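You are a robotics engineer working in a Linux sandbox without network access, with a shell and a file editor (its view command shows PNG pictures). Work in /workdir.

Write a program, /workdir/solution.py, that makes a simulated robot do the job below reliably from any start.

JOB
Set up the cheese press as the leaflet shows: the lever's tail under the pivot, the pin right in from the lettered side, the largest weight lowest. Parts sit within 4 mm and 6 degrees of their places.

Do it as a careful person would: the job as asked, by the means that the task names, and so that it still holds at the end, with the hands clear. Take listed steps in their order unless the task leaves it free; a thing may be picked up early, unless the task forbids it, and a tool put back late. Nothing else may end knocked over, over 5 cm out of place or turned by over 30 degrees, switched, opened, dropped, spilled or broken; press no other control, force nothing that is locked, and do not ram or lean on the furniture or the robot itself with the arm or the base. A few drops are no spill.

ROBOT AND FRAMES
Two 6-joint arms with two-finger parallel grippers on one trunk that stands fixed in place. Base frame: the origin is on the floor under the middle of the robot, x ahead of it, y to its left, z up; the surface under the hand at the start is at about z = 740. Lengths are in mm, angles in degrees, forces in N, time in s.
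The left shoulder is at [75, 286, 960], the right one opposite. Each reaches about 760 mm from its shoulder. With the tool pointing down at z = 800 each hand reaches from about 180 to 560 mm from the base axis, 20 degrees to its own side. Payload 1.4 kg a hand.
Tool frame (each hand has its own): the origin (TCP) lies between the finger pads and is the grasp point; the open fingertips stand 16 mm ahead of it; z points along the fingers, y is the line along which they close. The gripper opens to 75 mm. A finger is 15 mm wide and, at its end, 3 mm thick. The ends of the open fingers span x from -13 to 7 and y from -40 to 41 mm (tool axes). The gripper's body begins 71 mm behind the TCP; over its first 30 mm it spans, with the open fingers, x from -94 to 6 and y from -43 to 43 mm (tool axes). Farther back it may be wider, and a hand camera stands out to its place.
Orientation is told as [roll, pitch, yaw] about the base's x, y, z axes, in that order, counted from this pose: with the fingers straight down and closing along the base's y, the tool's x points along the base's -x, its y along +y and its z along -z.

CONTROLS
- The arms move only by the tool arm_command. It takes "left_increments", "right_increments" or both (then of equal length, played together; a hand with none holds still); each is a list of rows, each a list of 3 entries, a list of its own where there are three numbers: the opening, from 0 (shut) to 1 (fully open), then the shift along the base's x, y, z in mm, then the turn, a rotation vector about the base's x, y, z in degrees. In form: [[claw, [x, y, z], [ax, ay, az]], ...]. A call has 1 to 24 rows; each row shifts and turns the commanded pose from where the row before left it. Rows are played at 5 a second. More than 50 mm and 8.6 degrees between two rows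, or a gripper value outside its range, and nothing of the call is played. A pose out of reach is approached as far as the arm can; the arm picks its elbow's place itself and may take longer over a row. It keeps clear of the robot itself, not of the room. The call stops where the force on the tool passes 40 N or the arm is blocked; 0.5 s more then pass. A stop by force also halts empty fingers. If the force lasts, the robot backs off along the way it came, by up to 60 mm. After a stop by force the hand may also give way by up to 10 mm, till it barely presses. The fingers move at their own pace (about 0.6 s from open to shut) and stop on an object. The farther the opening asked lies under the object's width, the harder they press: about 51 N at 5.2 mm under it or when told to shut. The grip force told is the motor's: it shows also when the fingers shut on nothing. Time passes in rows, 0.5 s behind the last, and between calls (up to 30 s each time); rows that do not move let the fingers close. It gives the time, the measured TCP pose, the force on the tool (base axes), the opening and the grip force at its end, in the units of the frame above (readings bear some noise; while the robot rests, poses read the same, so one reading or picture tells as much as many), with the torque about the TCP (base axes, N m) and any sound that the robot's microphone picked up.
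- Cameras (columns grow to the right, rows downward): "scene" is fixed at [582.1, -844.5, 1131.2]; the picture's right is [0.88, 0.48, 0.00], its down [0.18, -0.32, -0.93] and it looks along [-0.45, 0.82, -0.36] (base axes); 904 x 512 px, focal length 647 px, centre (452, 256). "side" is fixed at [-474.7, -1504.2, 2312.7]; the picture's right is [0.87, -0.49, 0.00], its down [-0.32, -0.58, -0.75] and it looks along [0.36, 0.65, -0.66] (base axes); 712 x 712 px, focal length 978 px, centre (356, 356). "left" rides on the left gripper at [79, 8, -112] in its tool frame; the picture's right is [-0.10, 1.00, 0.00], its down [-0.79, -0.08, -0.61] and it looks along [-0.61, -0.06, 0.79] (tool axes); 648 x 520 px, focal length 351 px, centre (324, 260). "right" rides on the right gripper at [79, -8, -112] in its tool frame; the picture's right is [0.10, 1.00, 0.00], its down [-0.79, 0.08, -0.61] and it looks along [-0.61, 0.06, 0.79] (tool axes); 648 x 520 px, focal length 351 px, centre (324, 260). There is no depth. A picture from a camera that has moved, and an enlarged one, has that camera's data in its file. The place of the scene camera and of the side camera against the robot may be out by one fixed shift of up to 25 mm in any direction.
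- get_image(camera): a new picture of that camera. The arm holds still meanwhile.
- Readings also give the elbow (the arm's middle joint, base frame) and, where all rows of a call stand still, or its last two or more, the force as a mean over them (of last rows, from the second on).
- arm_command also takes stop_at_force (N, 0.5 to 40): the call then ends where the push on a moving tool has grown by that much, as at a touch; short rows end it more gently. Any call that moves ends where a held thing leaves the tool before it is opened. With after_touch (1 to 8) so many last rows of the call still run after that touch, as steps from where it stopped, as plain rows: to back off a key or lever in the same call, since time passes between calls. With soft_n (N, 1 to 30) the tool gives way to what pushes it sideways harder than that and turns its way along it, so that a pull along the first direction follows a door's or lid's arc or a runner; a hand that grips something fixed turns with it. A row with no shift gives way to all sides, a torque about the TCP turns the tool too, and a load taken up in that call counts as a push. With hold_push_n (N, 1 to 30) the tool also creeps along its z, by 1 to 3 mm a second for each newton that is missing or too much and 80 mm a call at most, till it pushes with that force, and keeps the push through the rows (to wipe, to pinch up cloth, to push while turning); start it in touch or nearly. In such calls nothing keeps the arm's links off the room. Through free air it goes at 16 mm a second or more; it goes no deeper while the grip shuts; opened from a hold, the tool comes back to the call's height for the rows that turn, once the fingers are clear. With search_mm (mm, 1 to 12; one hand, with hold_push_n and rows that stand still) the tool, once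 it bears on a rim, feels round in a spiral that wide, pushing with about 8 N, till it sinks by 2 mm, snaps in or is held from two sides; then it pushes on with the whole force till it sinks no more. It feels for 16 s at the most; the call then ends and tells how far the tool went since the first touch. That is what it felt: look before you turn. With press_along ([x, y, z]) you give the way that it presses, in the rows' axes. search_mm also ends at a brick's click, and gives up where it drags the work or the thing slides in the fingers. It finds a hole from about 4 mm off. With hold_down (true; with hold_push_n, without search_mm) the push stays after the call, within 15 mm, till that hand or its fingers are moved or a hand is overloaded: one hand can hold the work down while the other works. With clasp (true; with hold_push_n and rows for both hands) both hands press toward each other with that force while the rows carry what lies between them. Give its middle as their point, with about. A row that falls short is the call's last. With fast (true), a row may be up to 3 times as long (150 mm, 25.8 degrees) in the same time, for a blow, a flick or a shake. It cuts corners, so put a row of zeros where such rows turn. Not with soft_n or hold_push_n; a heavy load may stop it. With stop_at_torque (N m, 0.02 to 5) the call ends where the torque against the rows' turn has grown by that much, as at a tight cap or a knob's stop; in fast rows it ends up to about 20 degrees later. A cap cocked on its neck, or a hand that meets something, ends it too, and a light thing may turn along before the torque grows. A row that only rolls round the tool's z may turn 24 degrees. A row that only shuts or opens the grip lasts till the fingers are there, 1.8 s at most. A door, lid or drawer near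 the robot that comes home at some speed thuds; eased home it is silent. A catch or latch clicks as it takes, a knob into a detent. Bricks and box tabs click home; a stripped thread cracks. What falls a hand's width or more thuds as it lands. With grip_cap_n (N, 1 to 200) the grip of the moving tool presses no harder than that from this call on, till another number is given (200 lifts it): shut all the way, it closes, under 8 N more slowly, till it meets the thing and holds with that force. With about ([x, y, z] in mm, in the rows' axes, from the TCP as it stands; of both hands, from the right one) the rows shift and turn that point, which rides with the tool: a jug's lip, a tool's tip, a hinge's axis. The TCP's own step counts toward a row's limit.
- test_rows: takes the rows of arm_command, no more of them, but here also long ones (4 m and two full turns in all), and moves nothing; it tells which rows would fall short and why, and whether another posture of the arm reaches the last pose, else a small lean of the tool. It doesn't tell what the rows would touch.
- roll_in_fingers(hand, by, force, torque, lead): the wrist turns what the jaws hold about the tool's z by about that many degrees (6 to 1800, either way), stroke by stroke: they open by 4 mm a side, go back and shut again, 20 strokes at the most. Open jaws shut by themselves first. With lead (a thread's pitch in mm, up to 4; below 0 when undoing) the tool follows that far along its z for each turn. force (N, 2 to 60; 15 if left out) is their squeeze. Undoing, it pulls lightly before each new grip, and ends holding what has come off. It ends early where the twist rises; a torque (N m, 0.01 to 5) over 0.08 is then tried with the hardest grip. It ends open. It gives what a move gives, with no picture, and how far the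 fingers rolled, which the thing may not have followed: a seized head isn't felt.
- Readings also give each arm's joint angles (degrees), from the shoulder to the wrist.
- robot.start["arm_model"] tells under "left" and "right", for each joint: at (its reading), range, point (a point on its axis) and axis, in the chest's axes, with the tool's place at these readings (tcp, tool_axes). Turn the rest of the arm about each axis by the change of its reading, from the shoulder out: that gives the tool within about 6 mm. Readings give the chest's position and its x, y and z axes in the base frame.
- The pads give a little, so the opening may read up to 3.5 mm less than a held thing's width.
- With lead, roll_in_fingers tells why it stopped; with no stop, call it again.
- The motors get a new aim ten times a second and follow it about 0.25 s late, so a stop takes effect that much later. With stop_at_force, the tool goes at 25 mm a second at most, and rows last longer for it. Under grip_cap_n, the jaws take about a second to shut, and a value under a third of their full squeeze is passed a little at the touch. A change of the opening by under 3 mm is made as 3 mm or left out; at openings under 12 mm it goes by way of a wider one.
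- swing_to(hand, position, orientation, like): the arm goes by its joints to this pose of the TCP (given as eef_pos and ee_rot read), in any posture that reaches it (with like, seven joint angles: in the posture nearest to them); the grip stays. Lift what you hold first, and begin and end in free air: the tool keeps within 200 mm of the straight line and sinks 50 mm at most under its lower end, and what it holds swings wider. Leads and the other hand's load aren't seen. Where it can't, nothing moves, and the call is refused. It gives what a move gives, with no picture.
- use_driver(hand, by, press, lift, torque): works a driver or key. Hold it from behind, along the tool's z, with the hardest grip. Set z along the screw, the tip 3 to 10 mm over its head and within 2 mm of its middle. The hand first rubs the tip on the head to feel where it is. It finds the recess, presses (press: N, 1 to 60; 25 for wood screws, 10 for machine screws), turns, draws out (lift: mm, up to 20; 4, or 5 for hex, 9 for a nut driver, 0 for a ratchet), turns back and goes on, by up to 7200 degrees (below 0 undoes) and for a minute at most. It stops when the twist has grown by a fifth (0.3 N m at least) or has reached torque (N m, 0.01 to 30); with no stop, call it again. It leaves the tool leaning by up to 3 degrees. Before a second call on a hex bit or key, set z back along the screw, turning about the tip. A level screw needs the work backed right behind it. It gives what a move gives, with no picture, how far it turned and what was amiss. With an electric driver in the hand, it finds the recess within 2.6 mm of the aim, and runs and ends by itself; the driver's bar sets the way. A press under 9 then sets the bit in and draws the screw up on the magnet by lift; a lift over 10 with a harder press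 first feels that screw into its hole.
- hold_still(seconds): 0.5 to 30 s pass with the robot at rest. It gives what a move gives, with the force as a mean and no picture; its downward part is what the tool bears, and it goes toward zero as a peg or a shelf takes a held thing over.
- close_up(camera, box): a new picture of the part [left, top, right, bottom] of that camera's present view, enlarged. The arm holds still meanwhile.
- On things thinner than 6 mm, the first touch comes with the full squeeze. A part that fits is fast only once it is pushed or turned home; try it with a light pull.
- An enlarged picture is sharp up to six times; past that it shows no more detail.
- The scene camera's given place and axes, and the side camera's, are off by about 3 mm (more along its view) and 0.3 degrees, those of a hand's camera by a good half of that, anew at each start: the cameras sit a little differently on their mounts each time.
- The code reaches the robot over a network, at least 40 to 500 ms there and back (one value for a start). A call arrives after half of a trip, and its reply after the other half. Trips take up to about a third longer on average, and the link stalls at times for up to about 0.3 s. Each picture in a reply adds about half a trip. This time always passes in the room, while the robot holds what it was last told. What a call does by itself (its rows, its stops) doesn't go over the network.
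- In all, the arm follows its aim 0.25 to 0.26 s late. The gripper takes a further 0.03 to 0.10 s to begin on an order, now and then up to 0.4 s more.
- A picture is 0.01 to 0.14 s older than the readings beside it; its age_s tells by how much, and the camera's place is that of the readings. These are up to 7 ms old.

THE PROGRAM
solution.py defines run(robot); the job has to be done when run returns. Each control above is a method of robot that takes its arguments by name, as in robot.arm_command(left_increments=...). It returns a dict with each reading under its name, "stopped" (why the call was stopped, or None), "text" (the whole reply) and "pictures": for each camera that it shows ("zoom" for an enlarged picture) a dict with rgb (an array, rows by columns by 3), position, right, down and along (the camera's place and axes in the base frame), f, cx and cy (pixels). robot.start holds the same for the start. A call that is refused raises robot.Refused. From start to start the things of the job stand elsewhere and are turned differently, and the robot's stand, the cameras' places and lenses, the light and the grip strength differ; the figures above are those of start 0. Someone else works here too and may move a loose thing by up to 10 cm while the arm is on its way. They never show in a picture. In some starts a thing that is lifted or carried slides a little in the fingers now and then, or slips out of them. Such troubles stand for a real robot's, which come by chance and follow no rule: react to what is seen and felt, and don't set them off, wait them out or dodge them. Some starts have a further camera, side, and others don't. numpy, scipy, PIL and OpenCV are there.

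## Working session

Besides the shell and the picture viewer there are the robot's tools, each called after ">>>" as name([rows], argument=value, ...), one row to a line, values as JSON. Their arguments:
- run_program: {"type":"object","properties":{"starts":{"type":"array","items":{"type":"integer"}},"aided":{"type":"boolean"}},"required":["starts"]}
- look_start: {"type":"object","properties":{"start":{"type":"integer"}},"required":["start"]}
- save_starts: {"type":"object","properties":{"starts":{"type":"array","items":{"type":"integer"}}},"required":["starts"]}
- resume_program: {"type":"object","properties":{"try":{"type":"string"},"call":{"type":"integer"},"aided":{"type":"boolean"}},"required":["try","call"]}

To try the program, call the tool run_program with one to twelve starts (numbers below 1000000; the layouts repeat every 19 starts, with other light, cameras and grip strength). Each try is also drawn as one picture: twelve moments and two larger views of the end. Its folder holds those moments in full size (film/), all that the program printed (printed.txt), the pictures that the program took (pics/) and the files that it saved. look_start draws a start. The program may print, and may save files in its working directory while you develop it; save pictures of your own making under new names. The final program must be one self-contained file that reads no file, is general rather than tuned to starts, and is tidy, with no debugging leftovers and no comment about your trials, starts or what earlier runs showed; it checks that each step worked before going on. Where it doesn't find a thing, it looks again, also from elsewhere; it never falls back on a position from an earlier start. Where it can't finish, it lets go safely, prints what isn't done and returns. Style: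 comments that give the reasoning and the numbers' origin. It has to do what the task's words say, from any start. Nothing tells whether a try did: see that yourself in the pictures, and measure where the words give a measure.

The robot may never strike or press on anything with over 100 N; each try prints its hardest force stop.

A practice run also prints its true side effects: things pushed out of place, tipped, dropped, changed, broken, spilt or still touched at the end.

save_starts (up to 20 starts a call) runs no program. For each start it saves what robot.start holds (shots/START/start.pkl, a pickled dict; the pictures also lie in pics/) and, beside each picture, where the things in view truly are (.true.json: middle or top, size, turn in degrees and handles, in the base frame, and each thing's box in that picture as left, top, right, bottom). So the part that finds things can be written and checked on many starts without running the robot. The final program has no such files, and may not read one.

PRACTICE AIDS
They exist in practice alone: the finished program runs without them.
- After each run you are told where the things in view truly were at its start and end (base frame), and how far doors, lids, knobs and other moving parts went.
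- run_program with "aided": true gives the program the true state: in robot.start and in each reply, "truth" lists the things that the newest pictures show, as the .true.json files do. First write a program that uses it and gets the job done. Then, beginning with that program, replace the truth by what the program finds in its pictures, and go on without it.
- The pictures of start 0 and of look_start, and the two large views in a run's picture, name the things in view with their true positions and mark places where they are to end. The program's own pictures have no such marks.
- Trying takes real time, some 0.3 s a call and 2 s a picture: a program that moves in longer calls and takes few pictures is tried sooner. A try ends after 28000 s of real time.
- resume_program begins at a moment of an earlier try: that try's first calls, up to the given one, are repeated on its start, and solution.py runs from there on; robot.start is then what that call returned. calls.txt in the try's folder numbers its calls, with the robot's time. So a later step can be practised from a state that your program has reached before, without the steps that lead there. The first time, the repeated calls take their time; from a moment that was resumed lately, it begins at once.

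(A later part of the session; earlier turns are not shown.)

>>> run_program(starts=[1], aided=true)

```text
start 1: the program ran to its end; ended at 7 s after 11 calls; force stops 0; side effects: none; picture: runs/002_start1/film.png
truly, at the start (base frame, mm): cheese press base middle [448.0, 54.0, 832.0], turned -99.0 degrees; whey pan middle [374.0, 327.0, 759.0], turned -90.0 degrees; draining plate middle [519.0, 340.0, 760.0], turned -84.0 degrees; cheese mold middle [338.0, -193.0, 784.0], turned 87.0 degrees; curd follower middle [485.0, -205.0, 768.0], turned -90.0 degrees; forked plunger middle [570.0, -205.0, 788.0], turned -90.0 degrees; press lever middle [449.0, 441.0, 787.0], turned 0.0 degrees; plunger pin middle [357.0, -317.0, 759.0], turned -90.0 degrees; large iron weight middle [435.0, -317.0, 757.0], turned -90.0 degrees; medium iron weight middle [505.0, -317.0, 757.0], turned -90.0 degrees; small iron weight middle [574.0, -307.0, 757.0], turned -99.0 degrees; cheese press parts board middle [449.0, 356.0, 749.0], turned -90.0 degrees; cheese press parts board middle [455.0, -255.0, 752.0], turned -90.0 degrees; blue t-shirt middle [635.0, -516.0, 768.0], its own corners (two of the hem, then the upper outer ends) [[572.0, -498.0, 742.0], [601.0, -585.0, 742.0], [631.0, -612.0, 741.0], [591.0, -434.0, 741.0]], the middle of its top edge [735.0, -537.0, 742.0], 20% lying open
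truly, at the end (base frame, mm): cheese press base middle [448.0, 54.0, 832.0], turned -99.0 degrees; whey pan middle [374.0, 327.0, 759.0], turned -90.0 degrees; draining plate middle [519.0, 340.0, 760.0], turned -84.0 degrees; cheese mold middle [338.0, -193.0, 784.0], turned 87.0 degrees; curd follower middle [485.0, -205.0, 768.0], turned -90.0 degrees; forked plunger middle [570.0, -205.0, 788.0], turned -90.0 degrees; press lever middle [449.0, 441.0, 787.0], turned 0.0 degrees; plunger pin middle [357.0, -317.0, 759.0], turned -90.0 degrees; large iron weight middle [435.0, -317.0, 757.0], turned -90.0 degrees; medium iron weight middle [505.0, -317.0, 757.0], turned -90.0 degrees; small iron weight middle [574.0, -307.0, 757.0], turned -99.0 degrees; cheese press parts board middle [449.0, 356.0, 749.0], turned -90.0 degrees; cheese press parts board middle [455.0, -255.0, 752.0], turned -90.0 degrees; blue t-shirt middle [635.0, -516.0, 768.0], its own corners (two of the hem, then the upper outer ends) [[572.0, -498.0, 742.0], [601.0, -585.0, 742.0], [631.0, -612.0, 741.0], [591.0, -434.0, 741.0]], the middle of its top edge [735.0, -537.0, 742.0], 20% lying open
1477.5]), 'right': array([ 0.3148, -0.9492,  0.    ]), 'down': array([-0.7625, -0.2529, -0.5955]), 'along': array([ 0.5652,  0.1875, -0.8033]), 'f': 991.7, 'cx': 202.0, 'cy': 439.7, 'age_s': 0.046, 'rgb': (512, 904, 3)}
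{'position': array([  38.1,   27.9, 1477.5]), 'right': array([ 0.3148, -0.9492,  0.    ]), 'down': array([-0.7625, -0.2529, -0.5955]), 'along': array([ 0.5652,  0.1875, -0.8033]), 'f': 1873.1, 'cx': 264.3, 'cy': 830.6, 'age_s': 0.037, 'rgb': (512, 904, 3)}
{'position': array([  38.1,   27.9, 1477.5]), 'right': array([ 0.3148, -0.9492,  0.    ]), 'down': array([-0.7625, -0.2529, -0.5955]), 'along': array([ 0.5652,  0.1875, -0.8033]), 'f': 1873.1, 'cx': -247.7, 'cy': 773.7, 'age_s': 0.028, 'rgb': (512, 904, 3)}
{'position': array([  38.1,   27.9, 1477.5]), 'right': array([ 0.3148, -0.9492,  0.    ]), 'down': array([-0.7625, -0.2529, -0.5955]), 'along': array([ 0.5652,  0.1875, -0.8033]), 'f': 1873.1, 'cx': 264.3, 'cy': 489.2, 'age_s': 0.029, 'rgb': (512, 904, 3)}
{'position': array([  38.1,   27.9, 1477.5]), 'right': array([ 0.3148, -0.9492,  0.    ]), 'down': array([-0.7625, -0.2529, -0.5955]), 'along': array([ 0.5652,  0.1875, -0.8033]), 'f': 1873.1, 'cx': -190.8, 'cy': 432.4, 'age_s': 0.02, 'rgb': (512, 904, 3)}
5.69 times; it has an f, cx and cy of its own
dict_keys(['stopped', 'text', 't', 'left_eef_pos', 'left_ee_rot', 'left_wrist_force', 'left_torque', 'left_opening', 'left_gripper_force', 'left_joint angles', 'left_elbow', 'right_eef_pos', 'right_ee_rot', 'right_wrist_force', 'right_torque', 'right_opening', 'right_gripper_force', 'right_joint angles', 'right_elbow', "left joints allow a turn about the tool's z of", 'chest position', 'chest axes', 'head pan, tilt', 'truth', 'pictures']) []
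t: 4.7
left_eef_pos: [296.2, 355.0, 984.2]
left_ee_rot: [0.8, -0.1, 0.6]
left_wrist_force: [-3.6, -1.2, -2.5]
left_torque: [0.04, 0.01, 0.06]
left_opening: 75.0
left_gripper_force: 0.1
left_joint angles: [-10.8, 2.6, 0.0, 101.0, 76.1, 90.7, -10.2]
left_elbow: [90.9, 306.0, 1223.9]
right_eef_pos: [264.7, -451.5, 982.2]
right_ee_rot: [-0.3, 0.2, -0.5]
right_wrist_force: [-0.8, 0.3, -0.2]
right_torque: [0.02, -0.02, 0.0]
right_opening: 75.0
right_gripper_force: 0.1
right_joint angles: [-31.2, 4.3, 0.0, 99.7, 76.1, 90.3, -30.7]
right_elbow: [93.9, -320.0, 1223.0]
left joints allow a turn about the tool's z of: [110.0, -140.0]
chest position: [-0.1, -0.1, 959.9]
chest axes: [[1.0, 0.0, 0.0], [0.0, 1.0, 0.0], [0.0, 0.0, 1.0]]
head pan, tilt: [18.3, 53.5]
```

```bash
cd /workdir; ls runs/002_start1 runs/002_start1/pics; head -c 900 runs/002_start1/printed.txt; cat runs/002_start1/calls.txt | head -20
```

```text
runs/002_start1:
calls.txt
film
film.png
pics
printed.txt
solution.py

runs/002_start1/pics:
000_left.json
000_left.png
000_right.json
000_right.png
000_scene.json
000_scene.png
000_side.json
000_side.png
001_zoom.json
001_zoom.png
002_zoom.json
002_zoom.png
003_zoom.json
003_zoom.png
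004_zoom.json
004_zoom.png
005_zoom.json
005_zoom.png
007_zoom.json
007_zoom.png
008_zoom.json
008_zoom.png
010_zoom.json
010_zoom.png
011_zoom.json
011_zoom.png
012_zoom.json
012_zoom.png
/workdir/runs/002_start1 3.13.15 (main, Aug  5 2026, 12:25:43) [GCC 15.3.0] ['Refused', 'start']
dict_keys(['stopped', 'text', 't', 'left_eef_pos', 'left_ee_rot', 'left_wrist_force', 'left_torque', 'left_opening', 'left_gripper_force', 'left_joint angles', 'left_elbow', 'right_eef_pos', 'right_ee_rot', 'right_wrist_force', 'right_torque', 'right_opening', 'right_gripper_force', 'right_joint angles', 'right_elbow', 'chest position', 'chest axes', 'head pan, tilt', 'truth', 'pictures', 'arm_model'])
{'position': array([  38.1,   27.9, 1477.5]), 'right': array([ 0.3148, -0.9492,  0.    ]), 'down': array([-0.7625, -0.2529, -0.5955]), 'along': array([ 0.5652,  0.1875, -0.8033]), 'f': 991.7, 'cx': 202.0, 'cy': 439.7, 'age_s': 0.046, 'rgb': (512, 904, 3)}
{'position': array([  38.1,   27.9, 1477.5]), 'right': array([ 0.3148, -0.9492,  0.    ]), 'down': array([-0.7625, -0.2529, -0.5955]), 'along1 0.2 s close_up
2 0.6 s close_up
3 1.0 s close_up
4 1.4 s close_up
5 1.8 s close_up
6 4.7 s arm_command
7 4.9 s close_up
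8 5.3 s close_up
9 5.7 s close_up
10 6.0 s close_up
11 6.4 s close_up
```

View /workdir/runs/002_start1/pics/007_zoom.png

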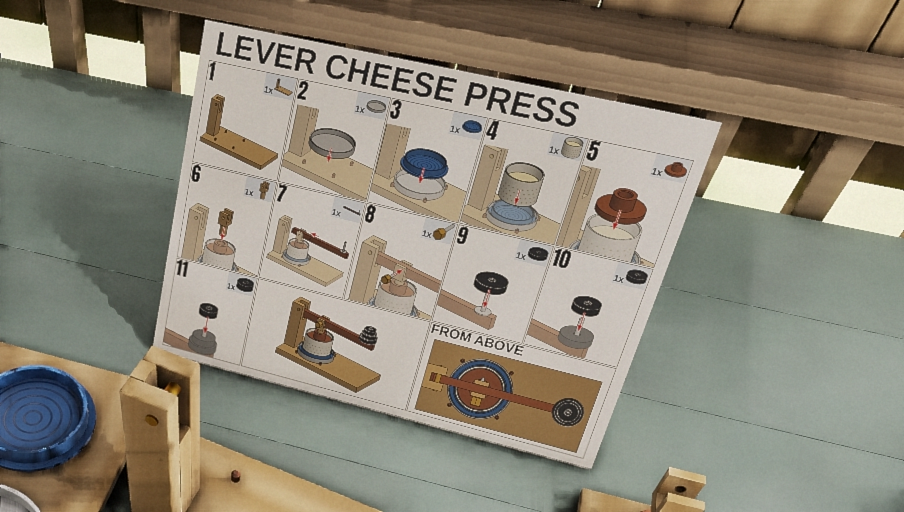

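```bash
cd /workdir; python3 -c "
from PIL import Image
a=Image.open('runs/002_start1/pics/011_zoom.png').crop((150,0,750,512)).resize((1050,896),Image.LANCZOS)
b=Image.open('runs/002_start1/pics/012_zoom.png').crop((150,0,700,512)).resize((962,896),Image.LANCZOS)
m=Image.new('RGB',(2012,896)); m.paste(a,(0,0)); m.paste(b,(1050,0)); m.save('m.png')
"
```

```text
(no output)
```

View /workdir/m.png

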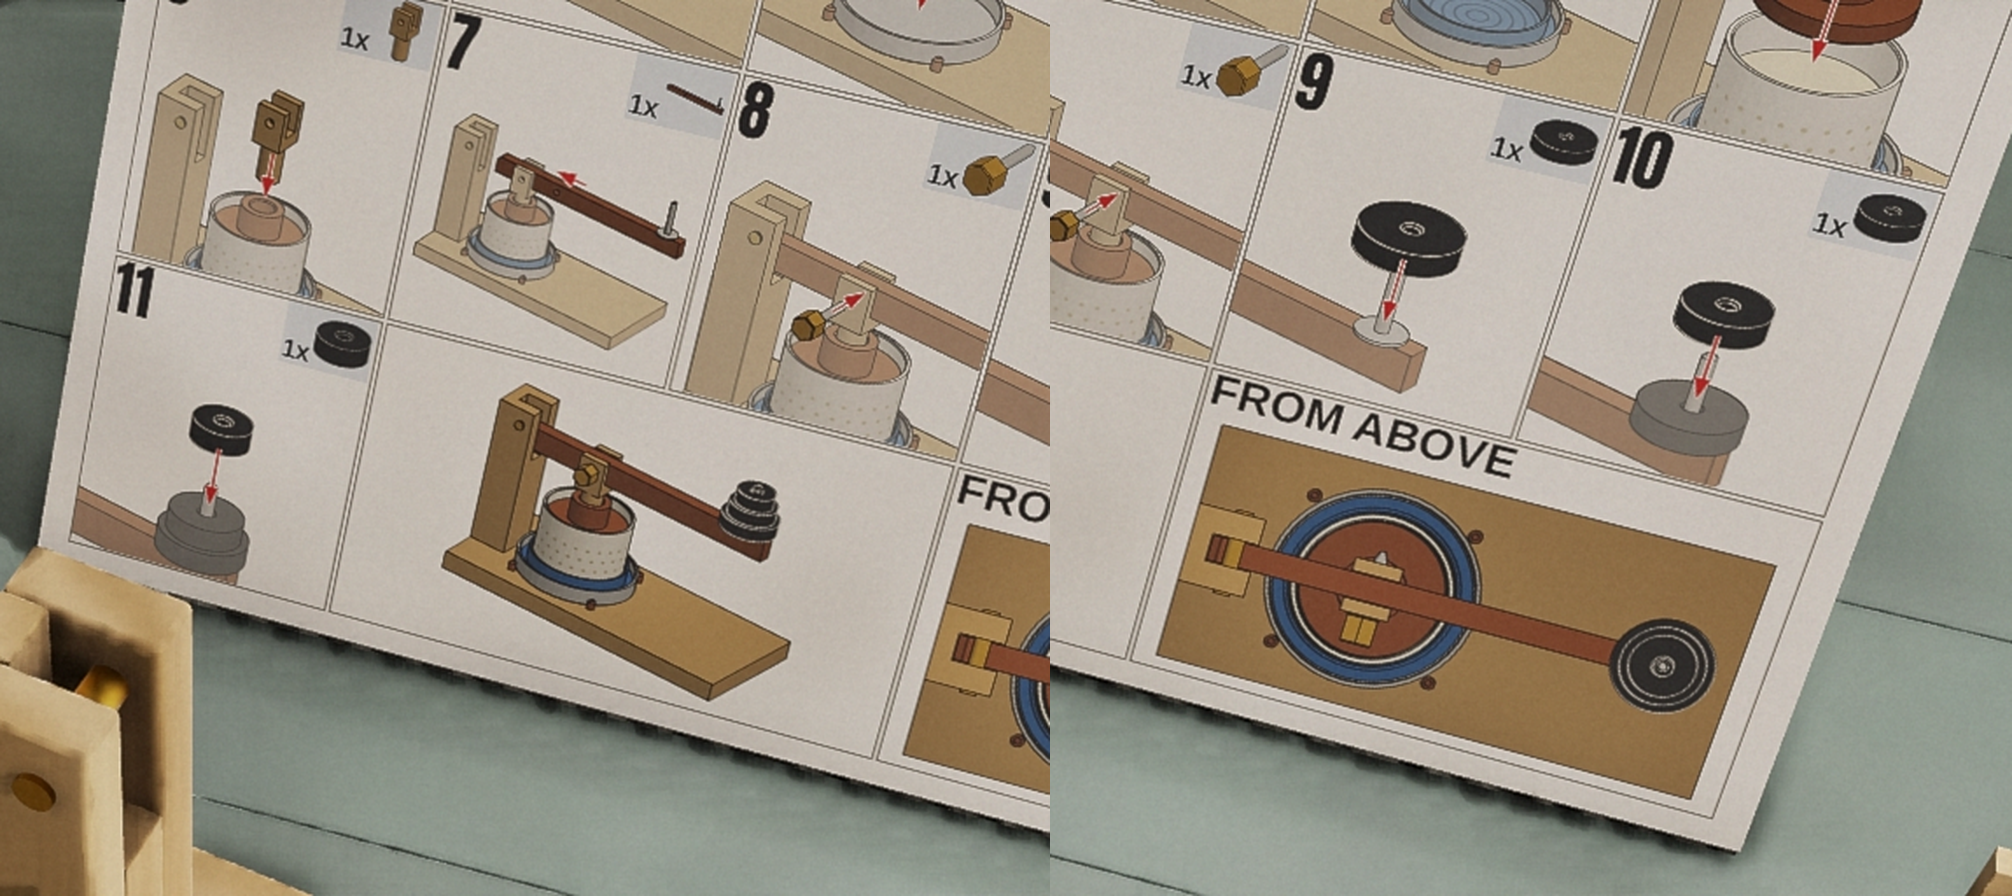

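View /workdir/runs/002_start1/film.png

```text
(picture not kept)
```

```bash
cd /workdir; ls runs/002_start1/film; python3 -c "
import pickle,json
for s in range(19):
    st=pickle.load(open(f'shots/{s}/start.pkl','rb'))
    p=st['pictures']
    print(s,p['scene']['position'],p['scene']['along'],p['scene']['f'],'|',p['side']['position'],p['side']['f'],p['left']['f'],p['right']['f'],st.get('head pan, tilt'))
"
```

```text
00_0s.png
01_0s.png
02_0s.png
03_5s.png
04_5s.png
05_5s.png
06_5s.png
07_5s.png
08_5s.png
09_7s.png
10_7s.png
11_7s.png
0 [ 582.1 -844.5 1131.2] [-0.4501  0.8157 -0.3634] 646.7 | [ -474.7 -1504.2  2312.7] 978.1 351.0 351.0 None
1 [  38.1   27.9 1477.5] [ 0.5652  0.1875 -0.8033] 329.3 | [ 364.3  165.1 1842.9] 558.0 351.0 351.0 [18.3, 53.5]
2 [ 357.2 -955.3 1089.4] [ 0.2388  0.9364 -0.2573] 688.6 | [ 108.3  127.  2140.4] 806.4 351.0 351.0 None
3 [ 939.  -796.9 1184.8] [-0.6129  0.6948 -0.3764] 641.8 | [ 221.2   -7.3 1848.3] 569.0 351.0 351.0 None
4 [ 438.2 -926.5 1178.7] [ 0.003   0.9366 -0.3505] 690.7 | [  59.9 -185.8 2136.8] 978.1 351.0 351.0 None
5 [  794.7 -1125.4  1311.8] [-0.2886  0.8886 -0.3565] 703.4 | [   3.3  173.4 2152.7] 735.3 351.0 351.0 None
6 [ 477.6 -866.5 1190.6] [-0.0101  0.9288 -0.3705] 660.9 | [  12.5  117.2 2145.6] 850.1 351.0 351.0 None
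7 [ 800.3 -739.6 1268.9] [-0.573   0.6426 -0.5087] 563.3 | [  55.9 -212.9 1789.3] 701.2 351.0 351.0 None
8 [ 813.4 -800.7 1107.9] [-0.609   0.7332 -0.3024] 625.3 | [ -23.2  -97.  1786.2] 712.1 351.0 351.0 None
9 [  75.8 -913.4 1103.9] [ 0.3905  0.8714 -0.2971] 703.4 | [ -18.   262.2 2098.3] 978.1 351.0 351.0 None
10 [  786.2 -1158.   1198.3] [-0.2925  0.9205 -0.2591] 703.4 | [ -51.5   48.8 2118.6] 878.9 351.0 351.0 None
11 [-234.6 -715.5 1175.2] [ 0.6872  0.6451 -0.3342] 703.4 | [ 512.5  -14.7 1821.2] 555.9 351.0 351.0 None
12 [  -15.9 -1172.7  1140.1] [ 0.41    0.886  -0.2164] 703.4 | [ 287.1   28.6 1860.3] 542.1 351.0 351.0 None
13 [ 923.9 -714.8 1206.9] [-0.6175  0.6838 -0.3886] 663.9 | [ 166.3   29.1 1828.1] 539.9 351.0 351.0 None
14 [ 591.1 -877.6 1170.1] [-0.2591  0.8877 -0.3806] 601.0 | [ 144.5  -21.2 1792.5] 548.6 351.0 351.0 None
15 [  845.3 -1210.5  1329.4] [-0.3711  0.8409 -0.394 ] 703.4 | [ 153.2  117.5 1812.6] 638.2 351.0 351.0 None
16 [  -80.6 -1181.9  1171.9] [ 0.4516  0.8596 -0.2388] 703.4 | [ 108.2 -102.4 1781.9] 575.5 351.0 351.0 None
17 [ -29.  -870.  1212.6] [ 0.5062  0.7556 -0.4157] 614.2 | [ 586.6 -365.9 2123.1] 885.0 351.0 351.0 None
18 [  715.  -1139.7  1181.1] [-0.3042  0.9211 -0.243 ] 703.4 | [  32.6 -202.5 1778.2] 799.5 351.0 351.0 None
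```

```bash
mkdir -p /workdir/dev; cd /workdir; cat > dev/explore.py <<'E'
import numpy as np, pickle
from scipy.spatial.transform import Rotation as Rot
R0=np.diag([-1.,1,-1])
def rpy(a): return Rot.from_euler('xyz',a,degrees=True).as_matrix()@R0
class X:
    def __init__(s,robot):
        s.robot=robot; s.r=robot.start; s.log=[]
        s.cmd={h:s.pose(h) for h in('left','right')}
        s.claw={'left':1,'right':1}
    def pose(s,h): return np.array(s.r[h+'_eef_pos'],float),rpy(s.r[h+'_ee_rot'])
    def go(s,h,p,R,claw=None,step=25,settle=1,**kw):
        p0,Ra=s.cmd[h]; p=np.array(p,float)
        if claw is not None: s.claw[h]=claw
        w=Rot.from_matrix(R@Ra.T).as_rotvec(degrees=True)
        n=int(max(1,np.ceil(np.linalg.norm(p-p0)/step),np.ceil(np.linalg.norm(w)/6)))
        rows=[[s.claw[h],list((p-p0)/n),list(w/n)]]*n+[[s.claw[h],[0,0,0],[0,0,0]]]*settle
        while rows:
            s.r=s.robot.arm_command(**{h+'_increments':rows[:24]},**kw); rows=rows[24:]
        s.cmd[h]=(p,R)
        q,Rq=s.pose(h)
        print(h,'t',s.r['t'],'goal',p.round(1),'err',(q-p).round(1),Rot.from_matrix(Rq@R.T).as_rotvec(degrees=True).round(1),'F',s.r[h+'_wrist_force'],s.r['stopped'])
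        s.log.append(('go',h,p,R,{k:v for k,v in s.r.items() if k!='pictures'}))
        return s.r
    def pic(s,cam,box=None,name=''):
        r=s.robot.get_image(camera=cam) if box is None else s.robot.close_up(camera=cam,box=[int(b) for b in box])
        p=list(r['pictures'].values())[0]
        s.log.append(('pic',cam,name,p,{k:v for k,v in s.r.items() if k!='pictures'},{k:v for k,v in r.items() if k!='pictures'}))
        return p
    def zoom(s,cam,P,half):
        c=s.robot.start['pictures'][cam]
        d=np.array(P)-c['position']; z=d@c['along']
        u=c['cx']+c['f']*(d@c['right'])/z; v=c['cy']+c['f']*(d@c['down'])/z
        h=half*c['f']/z; H,W=c['rgb'].shape[:2]
        return s.pic(cam,[max(0,u-h),max(0,v-h),min(W,u+h),min(H,v+h)])
    def save(s): pickle.dump(s.log,open('log.pkl','wb'))
E
cat > solution.py <<'E'
import sys; sys.path.insert(0,'/workdir/dev')
from explore import *
def run(robot):
    x=X(robot)
    T={t['name']:np.array(t['centre']) for t in robot.start['truth']}
    print(robot.start['truth'][:2])
    p,R=x.cmd['right']
    for i in range(3): x.go('right',p,R)
    x.go('left',[300,420,1000],rpy([0,0,0]))
    x.go('right',[330,-430,1000],rpy([0,0,0]))
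    for n,h in (('cheese mold',60),('curd follower',50),('forked plunger',50),('plunger pin',45),('medium iron weight',50),('draining plate',80),('whey pan',80),('press lever',100)):
        x.zoom('scene',T[n],h)
    x.zoom('scene',[580,-61,880],70)
    # right hand over the parts
    for P,a in (([400,-270,900],[0,0,0]),([490,-250,880],[0,0,0]),([370,-360,830],[0,0,0]),([470,-360,830],[0,-10,0]),([540,-250,880],[0,-25,0]),([430,-200,900],[0,-10,60])):
        x.go('right',P,rpy(a)); x.pic('right'); x.pic('right',[200,60,450,260])
    for d in (0.5,0.5,0.5,0.5,1,1,1,2,2,-1,-1,-1,-1,-1,-1,-2,-2):
        p,R=x.cmd['right']; x.go('right',p+[d,0,0],R,settle=0)
    for d in (1,1,1,2,2,-1,-1,-1,-1,-1,-1,-2,-2):
        p,R=x.cmd['right']; x.go('right',p+[0,0,d],R,settle=0)
    x.go('right',[330,-430,1000],rpy([0,0,0]))
    for P,a in (([370,240,900],[0,0,0]),([500,220,880],[0,-10,0]),([400,350,900],[0,0,0]),([520,340,900],[0,-20,0]),([400,330,860],[0,-20,70]),([480,80,950],[0,-20,-60]),([500,20,960],[0,-30,-30])):
        x.go('left',P,rpy(a)); x.pic('left'); x.pic('left',[200,60,450,260])
    print(x.r['text'])
    x.save()
E
```

```text
(no output)
```

>>> run_program(starts=[4], aided=true)

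```text
start 4: the program ran to its end; ended at 96 s after 84 calls; force stops 0; side effects: none; picture: runs/003_start4/film.png
truly, at the start (base frame, mm): cheese press base middle [438.0, -51.0, 832.0], turned 176.0 degrees; whey pan middle [340.0, 240.0, 759.0], turned -56.0 degrees; draining plate middle [519.0, 223.0, 760.0], turned -99.0 degrees; cheese mold middle [386.0, -268.0, 784.0], turned 88.0 degrees; curd follower middle [488.0, -247.0, 768.0], turned -90.0 degrees; forked plunger middle [573.0, -248.0, 788.0], turned -90.0 degrees; press lever middle [456.0, 349.0, 787.0], turned -9.0 degrees; plunger pin middle [359.0, -359.0, 759.0], turned -90.0 degrees; large iron weight middle [437.0, -359.0, 757.0], turned -90.0 degrees; medium iron weight middle [507.0, -359.0, 757.0], turned -90.0 degrees; small iron weight middle [567.0, -360.0, 757.0], turned -90.0 degrees; cheese press parts board middle [444.0, 265.0, 749.0], turned -99.0 degrees; cheese press parts board middle [457.0, -297.0, 752.0], turned -90.0 degrees
truly, at the end (base frame, mm): cheese press base middle [438.0, -51.0, 832.0], turned 176.0 degrees; whey pan middle [340.0, 240.0, 759.0], turned -56.0 degrees; draining plate middle [519.0, 223.0, 760.0], turned -99.0 degrees; cheese mold middle [397.0, -272.0, 784.0], turned 96.0 degrees; curd follower middle [488.0, -247.0, 768.0], turned -90.0 degrees; forked plunger middle [573.0, -248.0, 788.0], turned -90.0 degrees; press lever middle [456.0, 349.0, 787.0], turned -9.0 degrees; plunger pin middle [359.0, -359.0, 759.0], turned -90.0 degrees; large iron weight middle [437.0, -359.0, 757.0], turned -90.0 degrees; medium iron weight middle [507.0, -359.0, 757.0], turned -90.0 degrees; small iron weight middle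 [567.0, -360.0, 757.0], turned -90.0 degrees; cheese press leaflet middle [738.0, -25.0, 873.0], turned -90.0 degrees; cheese press parts board middle [457.0, -297.0, 752.0], turned -90.0 degrees; cheese press parts board middle [444.0, 265.0, 749.0], turned -99.0 degrees; blue t-shirt middle [635.0, -566.0, 768.0], its own corners (two of the hem, then the upper outer ends) [[572.0, -548.0, 742.0], [601.0, -635.0, 742.0], [631.0, -662.0, 741.0], [591.0, -483.0, 741.0]], the middle of its top edge [735.0, -587.0, 742.0], 20% lying open
 t 56.0 goal [ 429. -200.  905.] err [ 1.4 -1.3 -3. ] [-0.4  0.1 -0.2] F [0.0, -0.5, -3.3] None
right t 57.0 goal [ 429. -200.  907.] err [ 1.8 -1.4 -3.2] [-0.4  0.1 -0.2] F [0.3, 0.0, -2.7] None
right t 58.1 goal [ 429. -200.  906.] err [ 1.7 -2.1 -2.3] [-0.3  0.2 -0.3] F [2.1, 0.2, -1.7] None
right t 59.1 goal [ 429. -200.  905.] err [ 1.6 -2.  -1.4] [-0.3  0.2 -0.3] F [3.1, -0.3, -1.1] None
right t 60.1 goal [ 429. -200.  904.] err [ 1.1 -2.  -1. ] [-0.4  0.3 -0.3] F [4.0, 0.8, 1.0] None
right t 61.1 goal [ 429. -200.  903.] err [ 0.  -2.4 -0.6] [-0.5  0.5 -0.3] F [4.7, 0.8, -0.1] None
right t 62.2 goal [ 429. -200.  902.] err [-0.3 -2.1  0.1] [-0.5  0.5 -0.3] F [0.9, 0.0, 0.5] None
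right t 63.2 goal [ 429. -200.  901.] err [-1.5 -2.1 -0.3] [-0.5  0.7 -0.2] F [4.3, 0.9, 0.2] None
right t 64.2 goal [ 429. -200.  899.] err [-1.5 -2.1  0.3] [-0.5  0.7 -0.1] F [3.6, 1.4, 1.0] None
right t 65.3 goal [ 429. -200.  897.] err [-0.3 -1.5  1.6] [-0.5  0.4 -0.2] F [-0.4, 0.1, 1.9] None
right t 68.5 goal [ 330. -430. 1000.] err [ 2.7  0.8 -1.3] [ 0.2 -0.4  0.6] F [-5.0, 2.1, -3.0] None
left t 71.3 goal [370. 240. 900.] err [-3.1  0.   0.5] [-0.2  0.1 -0.5] F [-4.8, -0.2, -0.9] None
left t 74.5 goal [500. 220. 880.] err [-2.9 -1.6  0.1] [-0.2  0.1 -0.4] F [-6.2, 2.4, -1.1] None
left t 78.0 goal [400. 350. 900.] err [ 1.9  1.5 -1.5] [ 0.5 -0.2  0.5] F [5.0, 0.5, -1.6] None
left t 81.1 goal [520. 340. 900.] err [-1.4  2.1  1.7] [ 0.6  0.6 -0.1] F [1.8, 0.0, 0.9] None
left t 85.6 goal [400. 330. 860.] err [ 2.8 -1.7  0.8] [-0.6 -0.2 -0.7] F [4.1, 0.7, -1.3] None
left t 92.0 goal [480.  80. 950.] err [0.7 1.8 3.1] [ 0.1 -0.7  1. ] F [-7.8, 2.7, -3.2] None
left t 95.2 goal [500.  20. 960.] err [-2.4  0.3  2. ] [ 0.3  0.6 -0.8] F [-6.6, 4.2, -1.8] None
t: 95.2
left_eef_pos: [497.6, 20.3, 962.0]
left_ee_rot: [-0.1, -29.3, -30.8]
left_wrist_force: [-6.6, 4.2, -1.8]
left_torque: [0.01, 0.05, -0.05]
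left_opening: 75.2
left_gripper_force: 0.2
left_joint angles: [32.7, 40.0, 0.0, 56.8, 53.9, 90.8, 1.7]
left_elbow: [218.9, 197.0, 1162.1]
right_eef_pos: [332.4, -429.2, 998.9]
right_ee_rot: [0.2, -0.2, 0.5]
right_wrist_force: [-1.2, -0.3, -0.6]
right_torque: [0.0, -0.05, 0.05]
right_opening: 75.2
right_gripper_force: 0.1
right_joint angles: [-22.3, 15.4, 0.0, 82.7, 81.8, 89.7, -22.8]
right_elbow: [143.0, -334.0, 1215.0]
left joints allow a turn about the tool's z of: [120.0, -120.0]
chest position: [0.2, -0.1, 960.1]
chest axes: [[1.0, 0.0, 0.0], [0.0, 1.0, 0.0], [0.0, 0.0, 1.0]]
```

```bash
cd /workdir; sed -n 2,30p runs/003_start4/printed.txt | cut -c1-130; cat > dev/mont.py <<'E'
import sys,pickle,cv2,numpy as np
def mont(ims,cols,W,out='/workdir/m.png',labels=None):
    H=max(int(round(i.shape[0]*W/i.shape[1])) for i in ims)
    rows=(len(ims)+cols-1)//cols
    m=np.zeros((rows*H,cols*W,3),np.uint8)
    for k,i in enumerate(ims):
        h=int(round(i.shape[0]*W/i.shape[1]))
        j=cv2.resize(np.ascontiguousarray(i),(W,h),interpolation=cv2.INTER_AREA if W<i.shape[1] else cv2.INTER_CUBIC)
        if labels: cv2.putText(j,str(labels[k]),(3,14),0,.5,(255,0,255),1,cv2.LINE_AA)
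        m[(k//cols)*H:(k//cols)*H+h,(k%cols)*W:(k%cols+1)*W]=j
    cv2.imwrite(out,m[:,:,::-1])
E
python3 -c "
import sys; sys.path.insert(0,'dev')
from mont import *
L=[l for l in pickle.load(open('runs/003_start4/log.pkl','rb')) if l[0]=='pic']
print(len(L),[l[3]['rgb'].shape for l in L[:12]], L[9][5].keys())
mont([l[3]['rgb'][:,196:708] for l in L[:9]],3,512)
"
```

```text
right t 1.1 goal [ 234.8 -488.5  983.8] err [-0.3 -0.2  0. ] [ 0.   0.1 -0. ] F [0.4, 0.0, 0.2] None
right t 2.4 goal [ 234.8 -488.5  983.8] err [-0.3 -0.2  0. ] [ 0.   0.1 -0. ] F [0.2, -0.4, 0.5] None
right t 3.6 goal [ 234.8 -488.5  983.8] err [-0.3 -0.2  0. ] [ 0.   0.1 -0. ] F [1.2, -0.4, 0.3] None
left t 7.4 goal [ 300.  420. 1000.] err [-0.3  0.1  0.9] [ 0.5 -0.4  0.7] F [-4.0, -2.3, -2.7] None
right t 9.4 goal [ 330. -430. 1000.] err [-0.2  0.2  0. ] [-0.5 -0.6  0.6] F [-4.8, 2.4, -2.3] None
right t 16.9 goal [ 400. -270.  900.] err [-2.2 -0.1  1.4] [0.2 0.4 0.6] F [-5.0, -0.3, -0.7] None
right t 19.7 goal [ 490. -250.  880.] err [ 1.6 -0.9  1.1] [ 0.3 -0.7  0.5] F [-8.5, -0.9, -1.4] None
right t 23.1 goal [ 370. -360.  830.] err [0.8 8.4 2.5] [ 1.5  0.2 -1.4] F [4.6, 1.0, 5.5] None
right t 25.9 goal [ 470. -360.  830.] err [-1.1  1.1  2.2] [-0.1  0.3  0.4] F [-1.8, -0.9, -0.2] None
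right t 29.1 goal [ 540. -250.  880.] err [-2.6  2.2  0.6] [0.2 0.7 0.8] F [-4.9, -0.7, -1.5] None
right t 33.4 goal [ 430. -200.  900.] err [ 3.1 -1.5 -1.8] [-0.3 -0.1 -0.8] F [4.0, 0.9, 0.1] None
right t 35.4 goal [ 430.5 -200.   900. ] err [ 2.4 -1.6 -1.8] [-0.4 -0.  -0.6] F [-0.5, 0.0, -2.1] None
right t 36.4 goal [ 431. -200.  900.] err [ 1.9 -1.6 -1.7] [-0.4 -0.  -0.6] F [-1.0, -0.1, -1.8] None
right t 37.5 goal [ 431.5 -200.   900. ] err [ 1.5 -1.5 -1.7] [-0.4 -0.  -0.6] F [-1.7, -0.9, -2.2] None
right t 38.5 goal [ 432. -200.  900.] err [ 2.3 -1.3 -0.6] [-0.3 -0.2 -0.7] F [-4.8, -1.2, -1.4] None
right t 39.5 goal [ 433. -200.  900.] err [ 1.6 -1.2 -0.2] [-0.3 -0.2 -0.7] F [-4.1, -0.5, -2.2] None
right t 40.6 goal [ 434. -200.  900.] err [ 1.7 -1.   0.6] [-0.3 -0.3 -0.7] F [-5.3, -1.3, -1.7] None
right t 41.6 goal [ 435. -200.  900.] err [ 2.  -0.8  0.2] [-0.3 -0.3 -0.7] F [-6.2, -1.7, -1.4] None
right t 42.6 goal [ 437. -200.  900.] err [ 1.9 -0.5  1.1] [-0.3 -0.3 -0.6] F [-5.8, -2.3, -0.5] None
right t 43.6 goal [ 439. -200.  900.] err [ 1.7 -1.1  0.4] [-0.3 -0.3 -0.7] F [-6.7, -1.8, -1.6] None
right t 44.7 goal [ 438. -200.  900.] err [ 2.5 -0.6  0.5] [-0.3 -0.3 -0.6] F [-2.6, -0.5, 0.5] None
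right t 45.7 goal [ 437. -200.  900.] err [ 1.9 -1.  -0.1] [-0.3 -0.2 -0.6] F [3.3, 1.1, 1.1] None
right t 46.7 goal [ 436. -200.  900.] err [ 2.9 -1.1 -0.1] [-0.3 -0.2 -0.6] F [2.6, 0.9, 0.7] None
right t 47.8 goal [ 435. -200.  900.] err [ 2.  -0.8 -1.7] [-0.4  0.3 -0.4] F [4.7, 2.3, 0.8] None
right t 48.8 goal [ 434. -200.  900.] err [ 1.7 -0.9 -1.9] [-0.5  0.4 -0.4] F [5.4, 1.5, 0.5] None
right t 49.8 goal [ 433. -200.  900.] err [ 0.4 -1.5 -2.4] [-0.5  0.5 -0.4] F [5.4, 1.6, 0.1] None
right t 50.9 goal [ 431. -200.  900.] err [ 0.2 -1.3 -1. ] [-0.5  0.5 -0.3] F [5.6, 1.1, 0.2] None
right t 51.9 goal [ 429. -200.  900.] err [-1.2 -2.4 -1.6] [-0.6  0.8 -0.2] F [6.3, 0.2, 0.3] None
right t 52.9 goal [ 429. -200.  901.] err [-1.2 -2.4 -2.1] [-0.6  0.7 -0.3] F [5.5, 1.5, 1.1] None
35 [(512, 904, 3), (512, 904, 3), (512, 904, 3), (512, 904, 3), (512, 904, 3), (512, 904, 3), (512, 904, 3), (512, 904, 3), (512, 904, 3), (520, 648, 3), (520, 648, 3), (520, 648, 3)] dict_keys(['stopped', 'text', 'taken', 'truth'])
```

View /workdir/m.png

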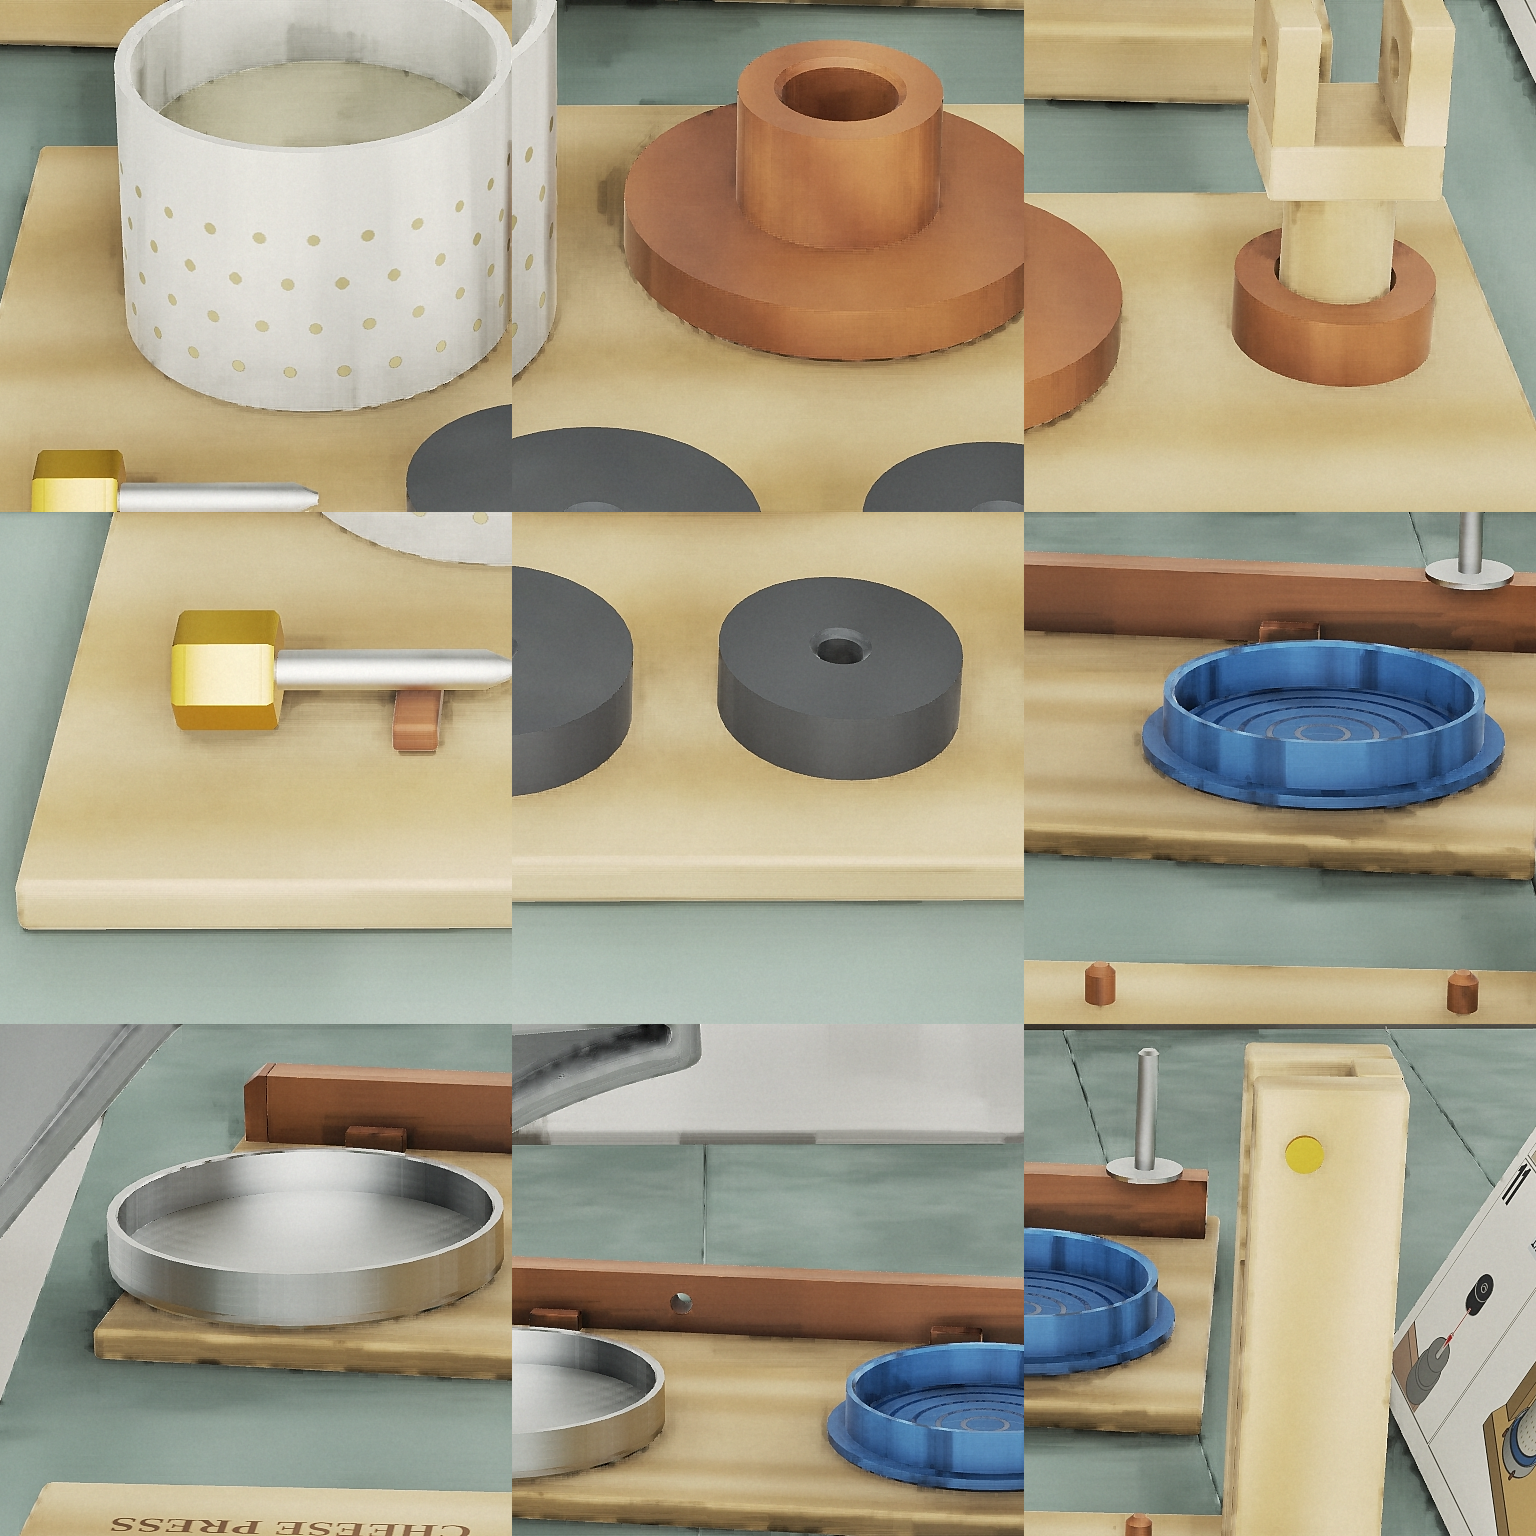

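```bash
cd /workdir; python3 -c "
import sys; sys.path.insert(0,'dev')
from mont import *
L=[l for l in pickle.load(open('runs/003_start4/log.pkl','rb')) if l[0]=='pic']
idx=[9,10,13,14,17,18,21,23,29,31,33,34]
mont([L[i][3]['rgb'] for i in idx],4,486,labels=idx)
print(L[10][5]['text'],L[10][5]['taken'])
"
```

```text
Traceback (most recent call last):
  File "<string>", line 7, in <module>
    print(L[10][5]['text'],L[10][5]['taken'])
                           ~~~~~~~~^^^^^^^^^
KeyError: 'taken'
```

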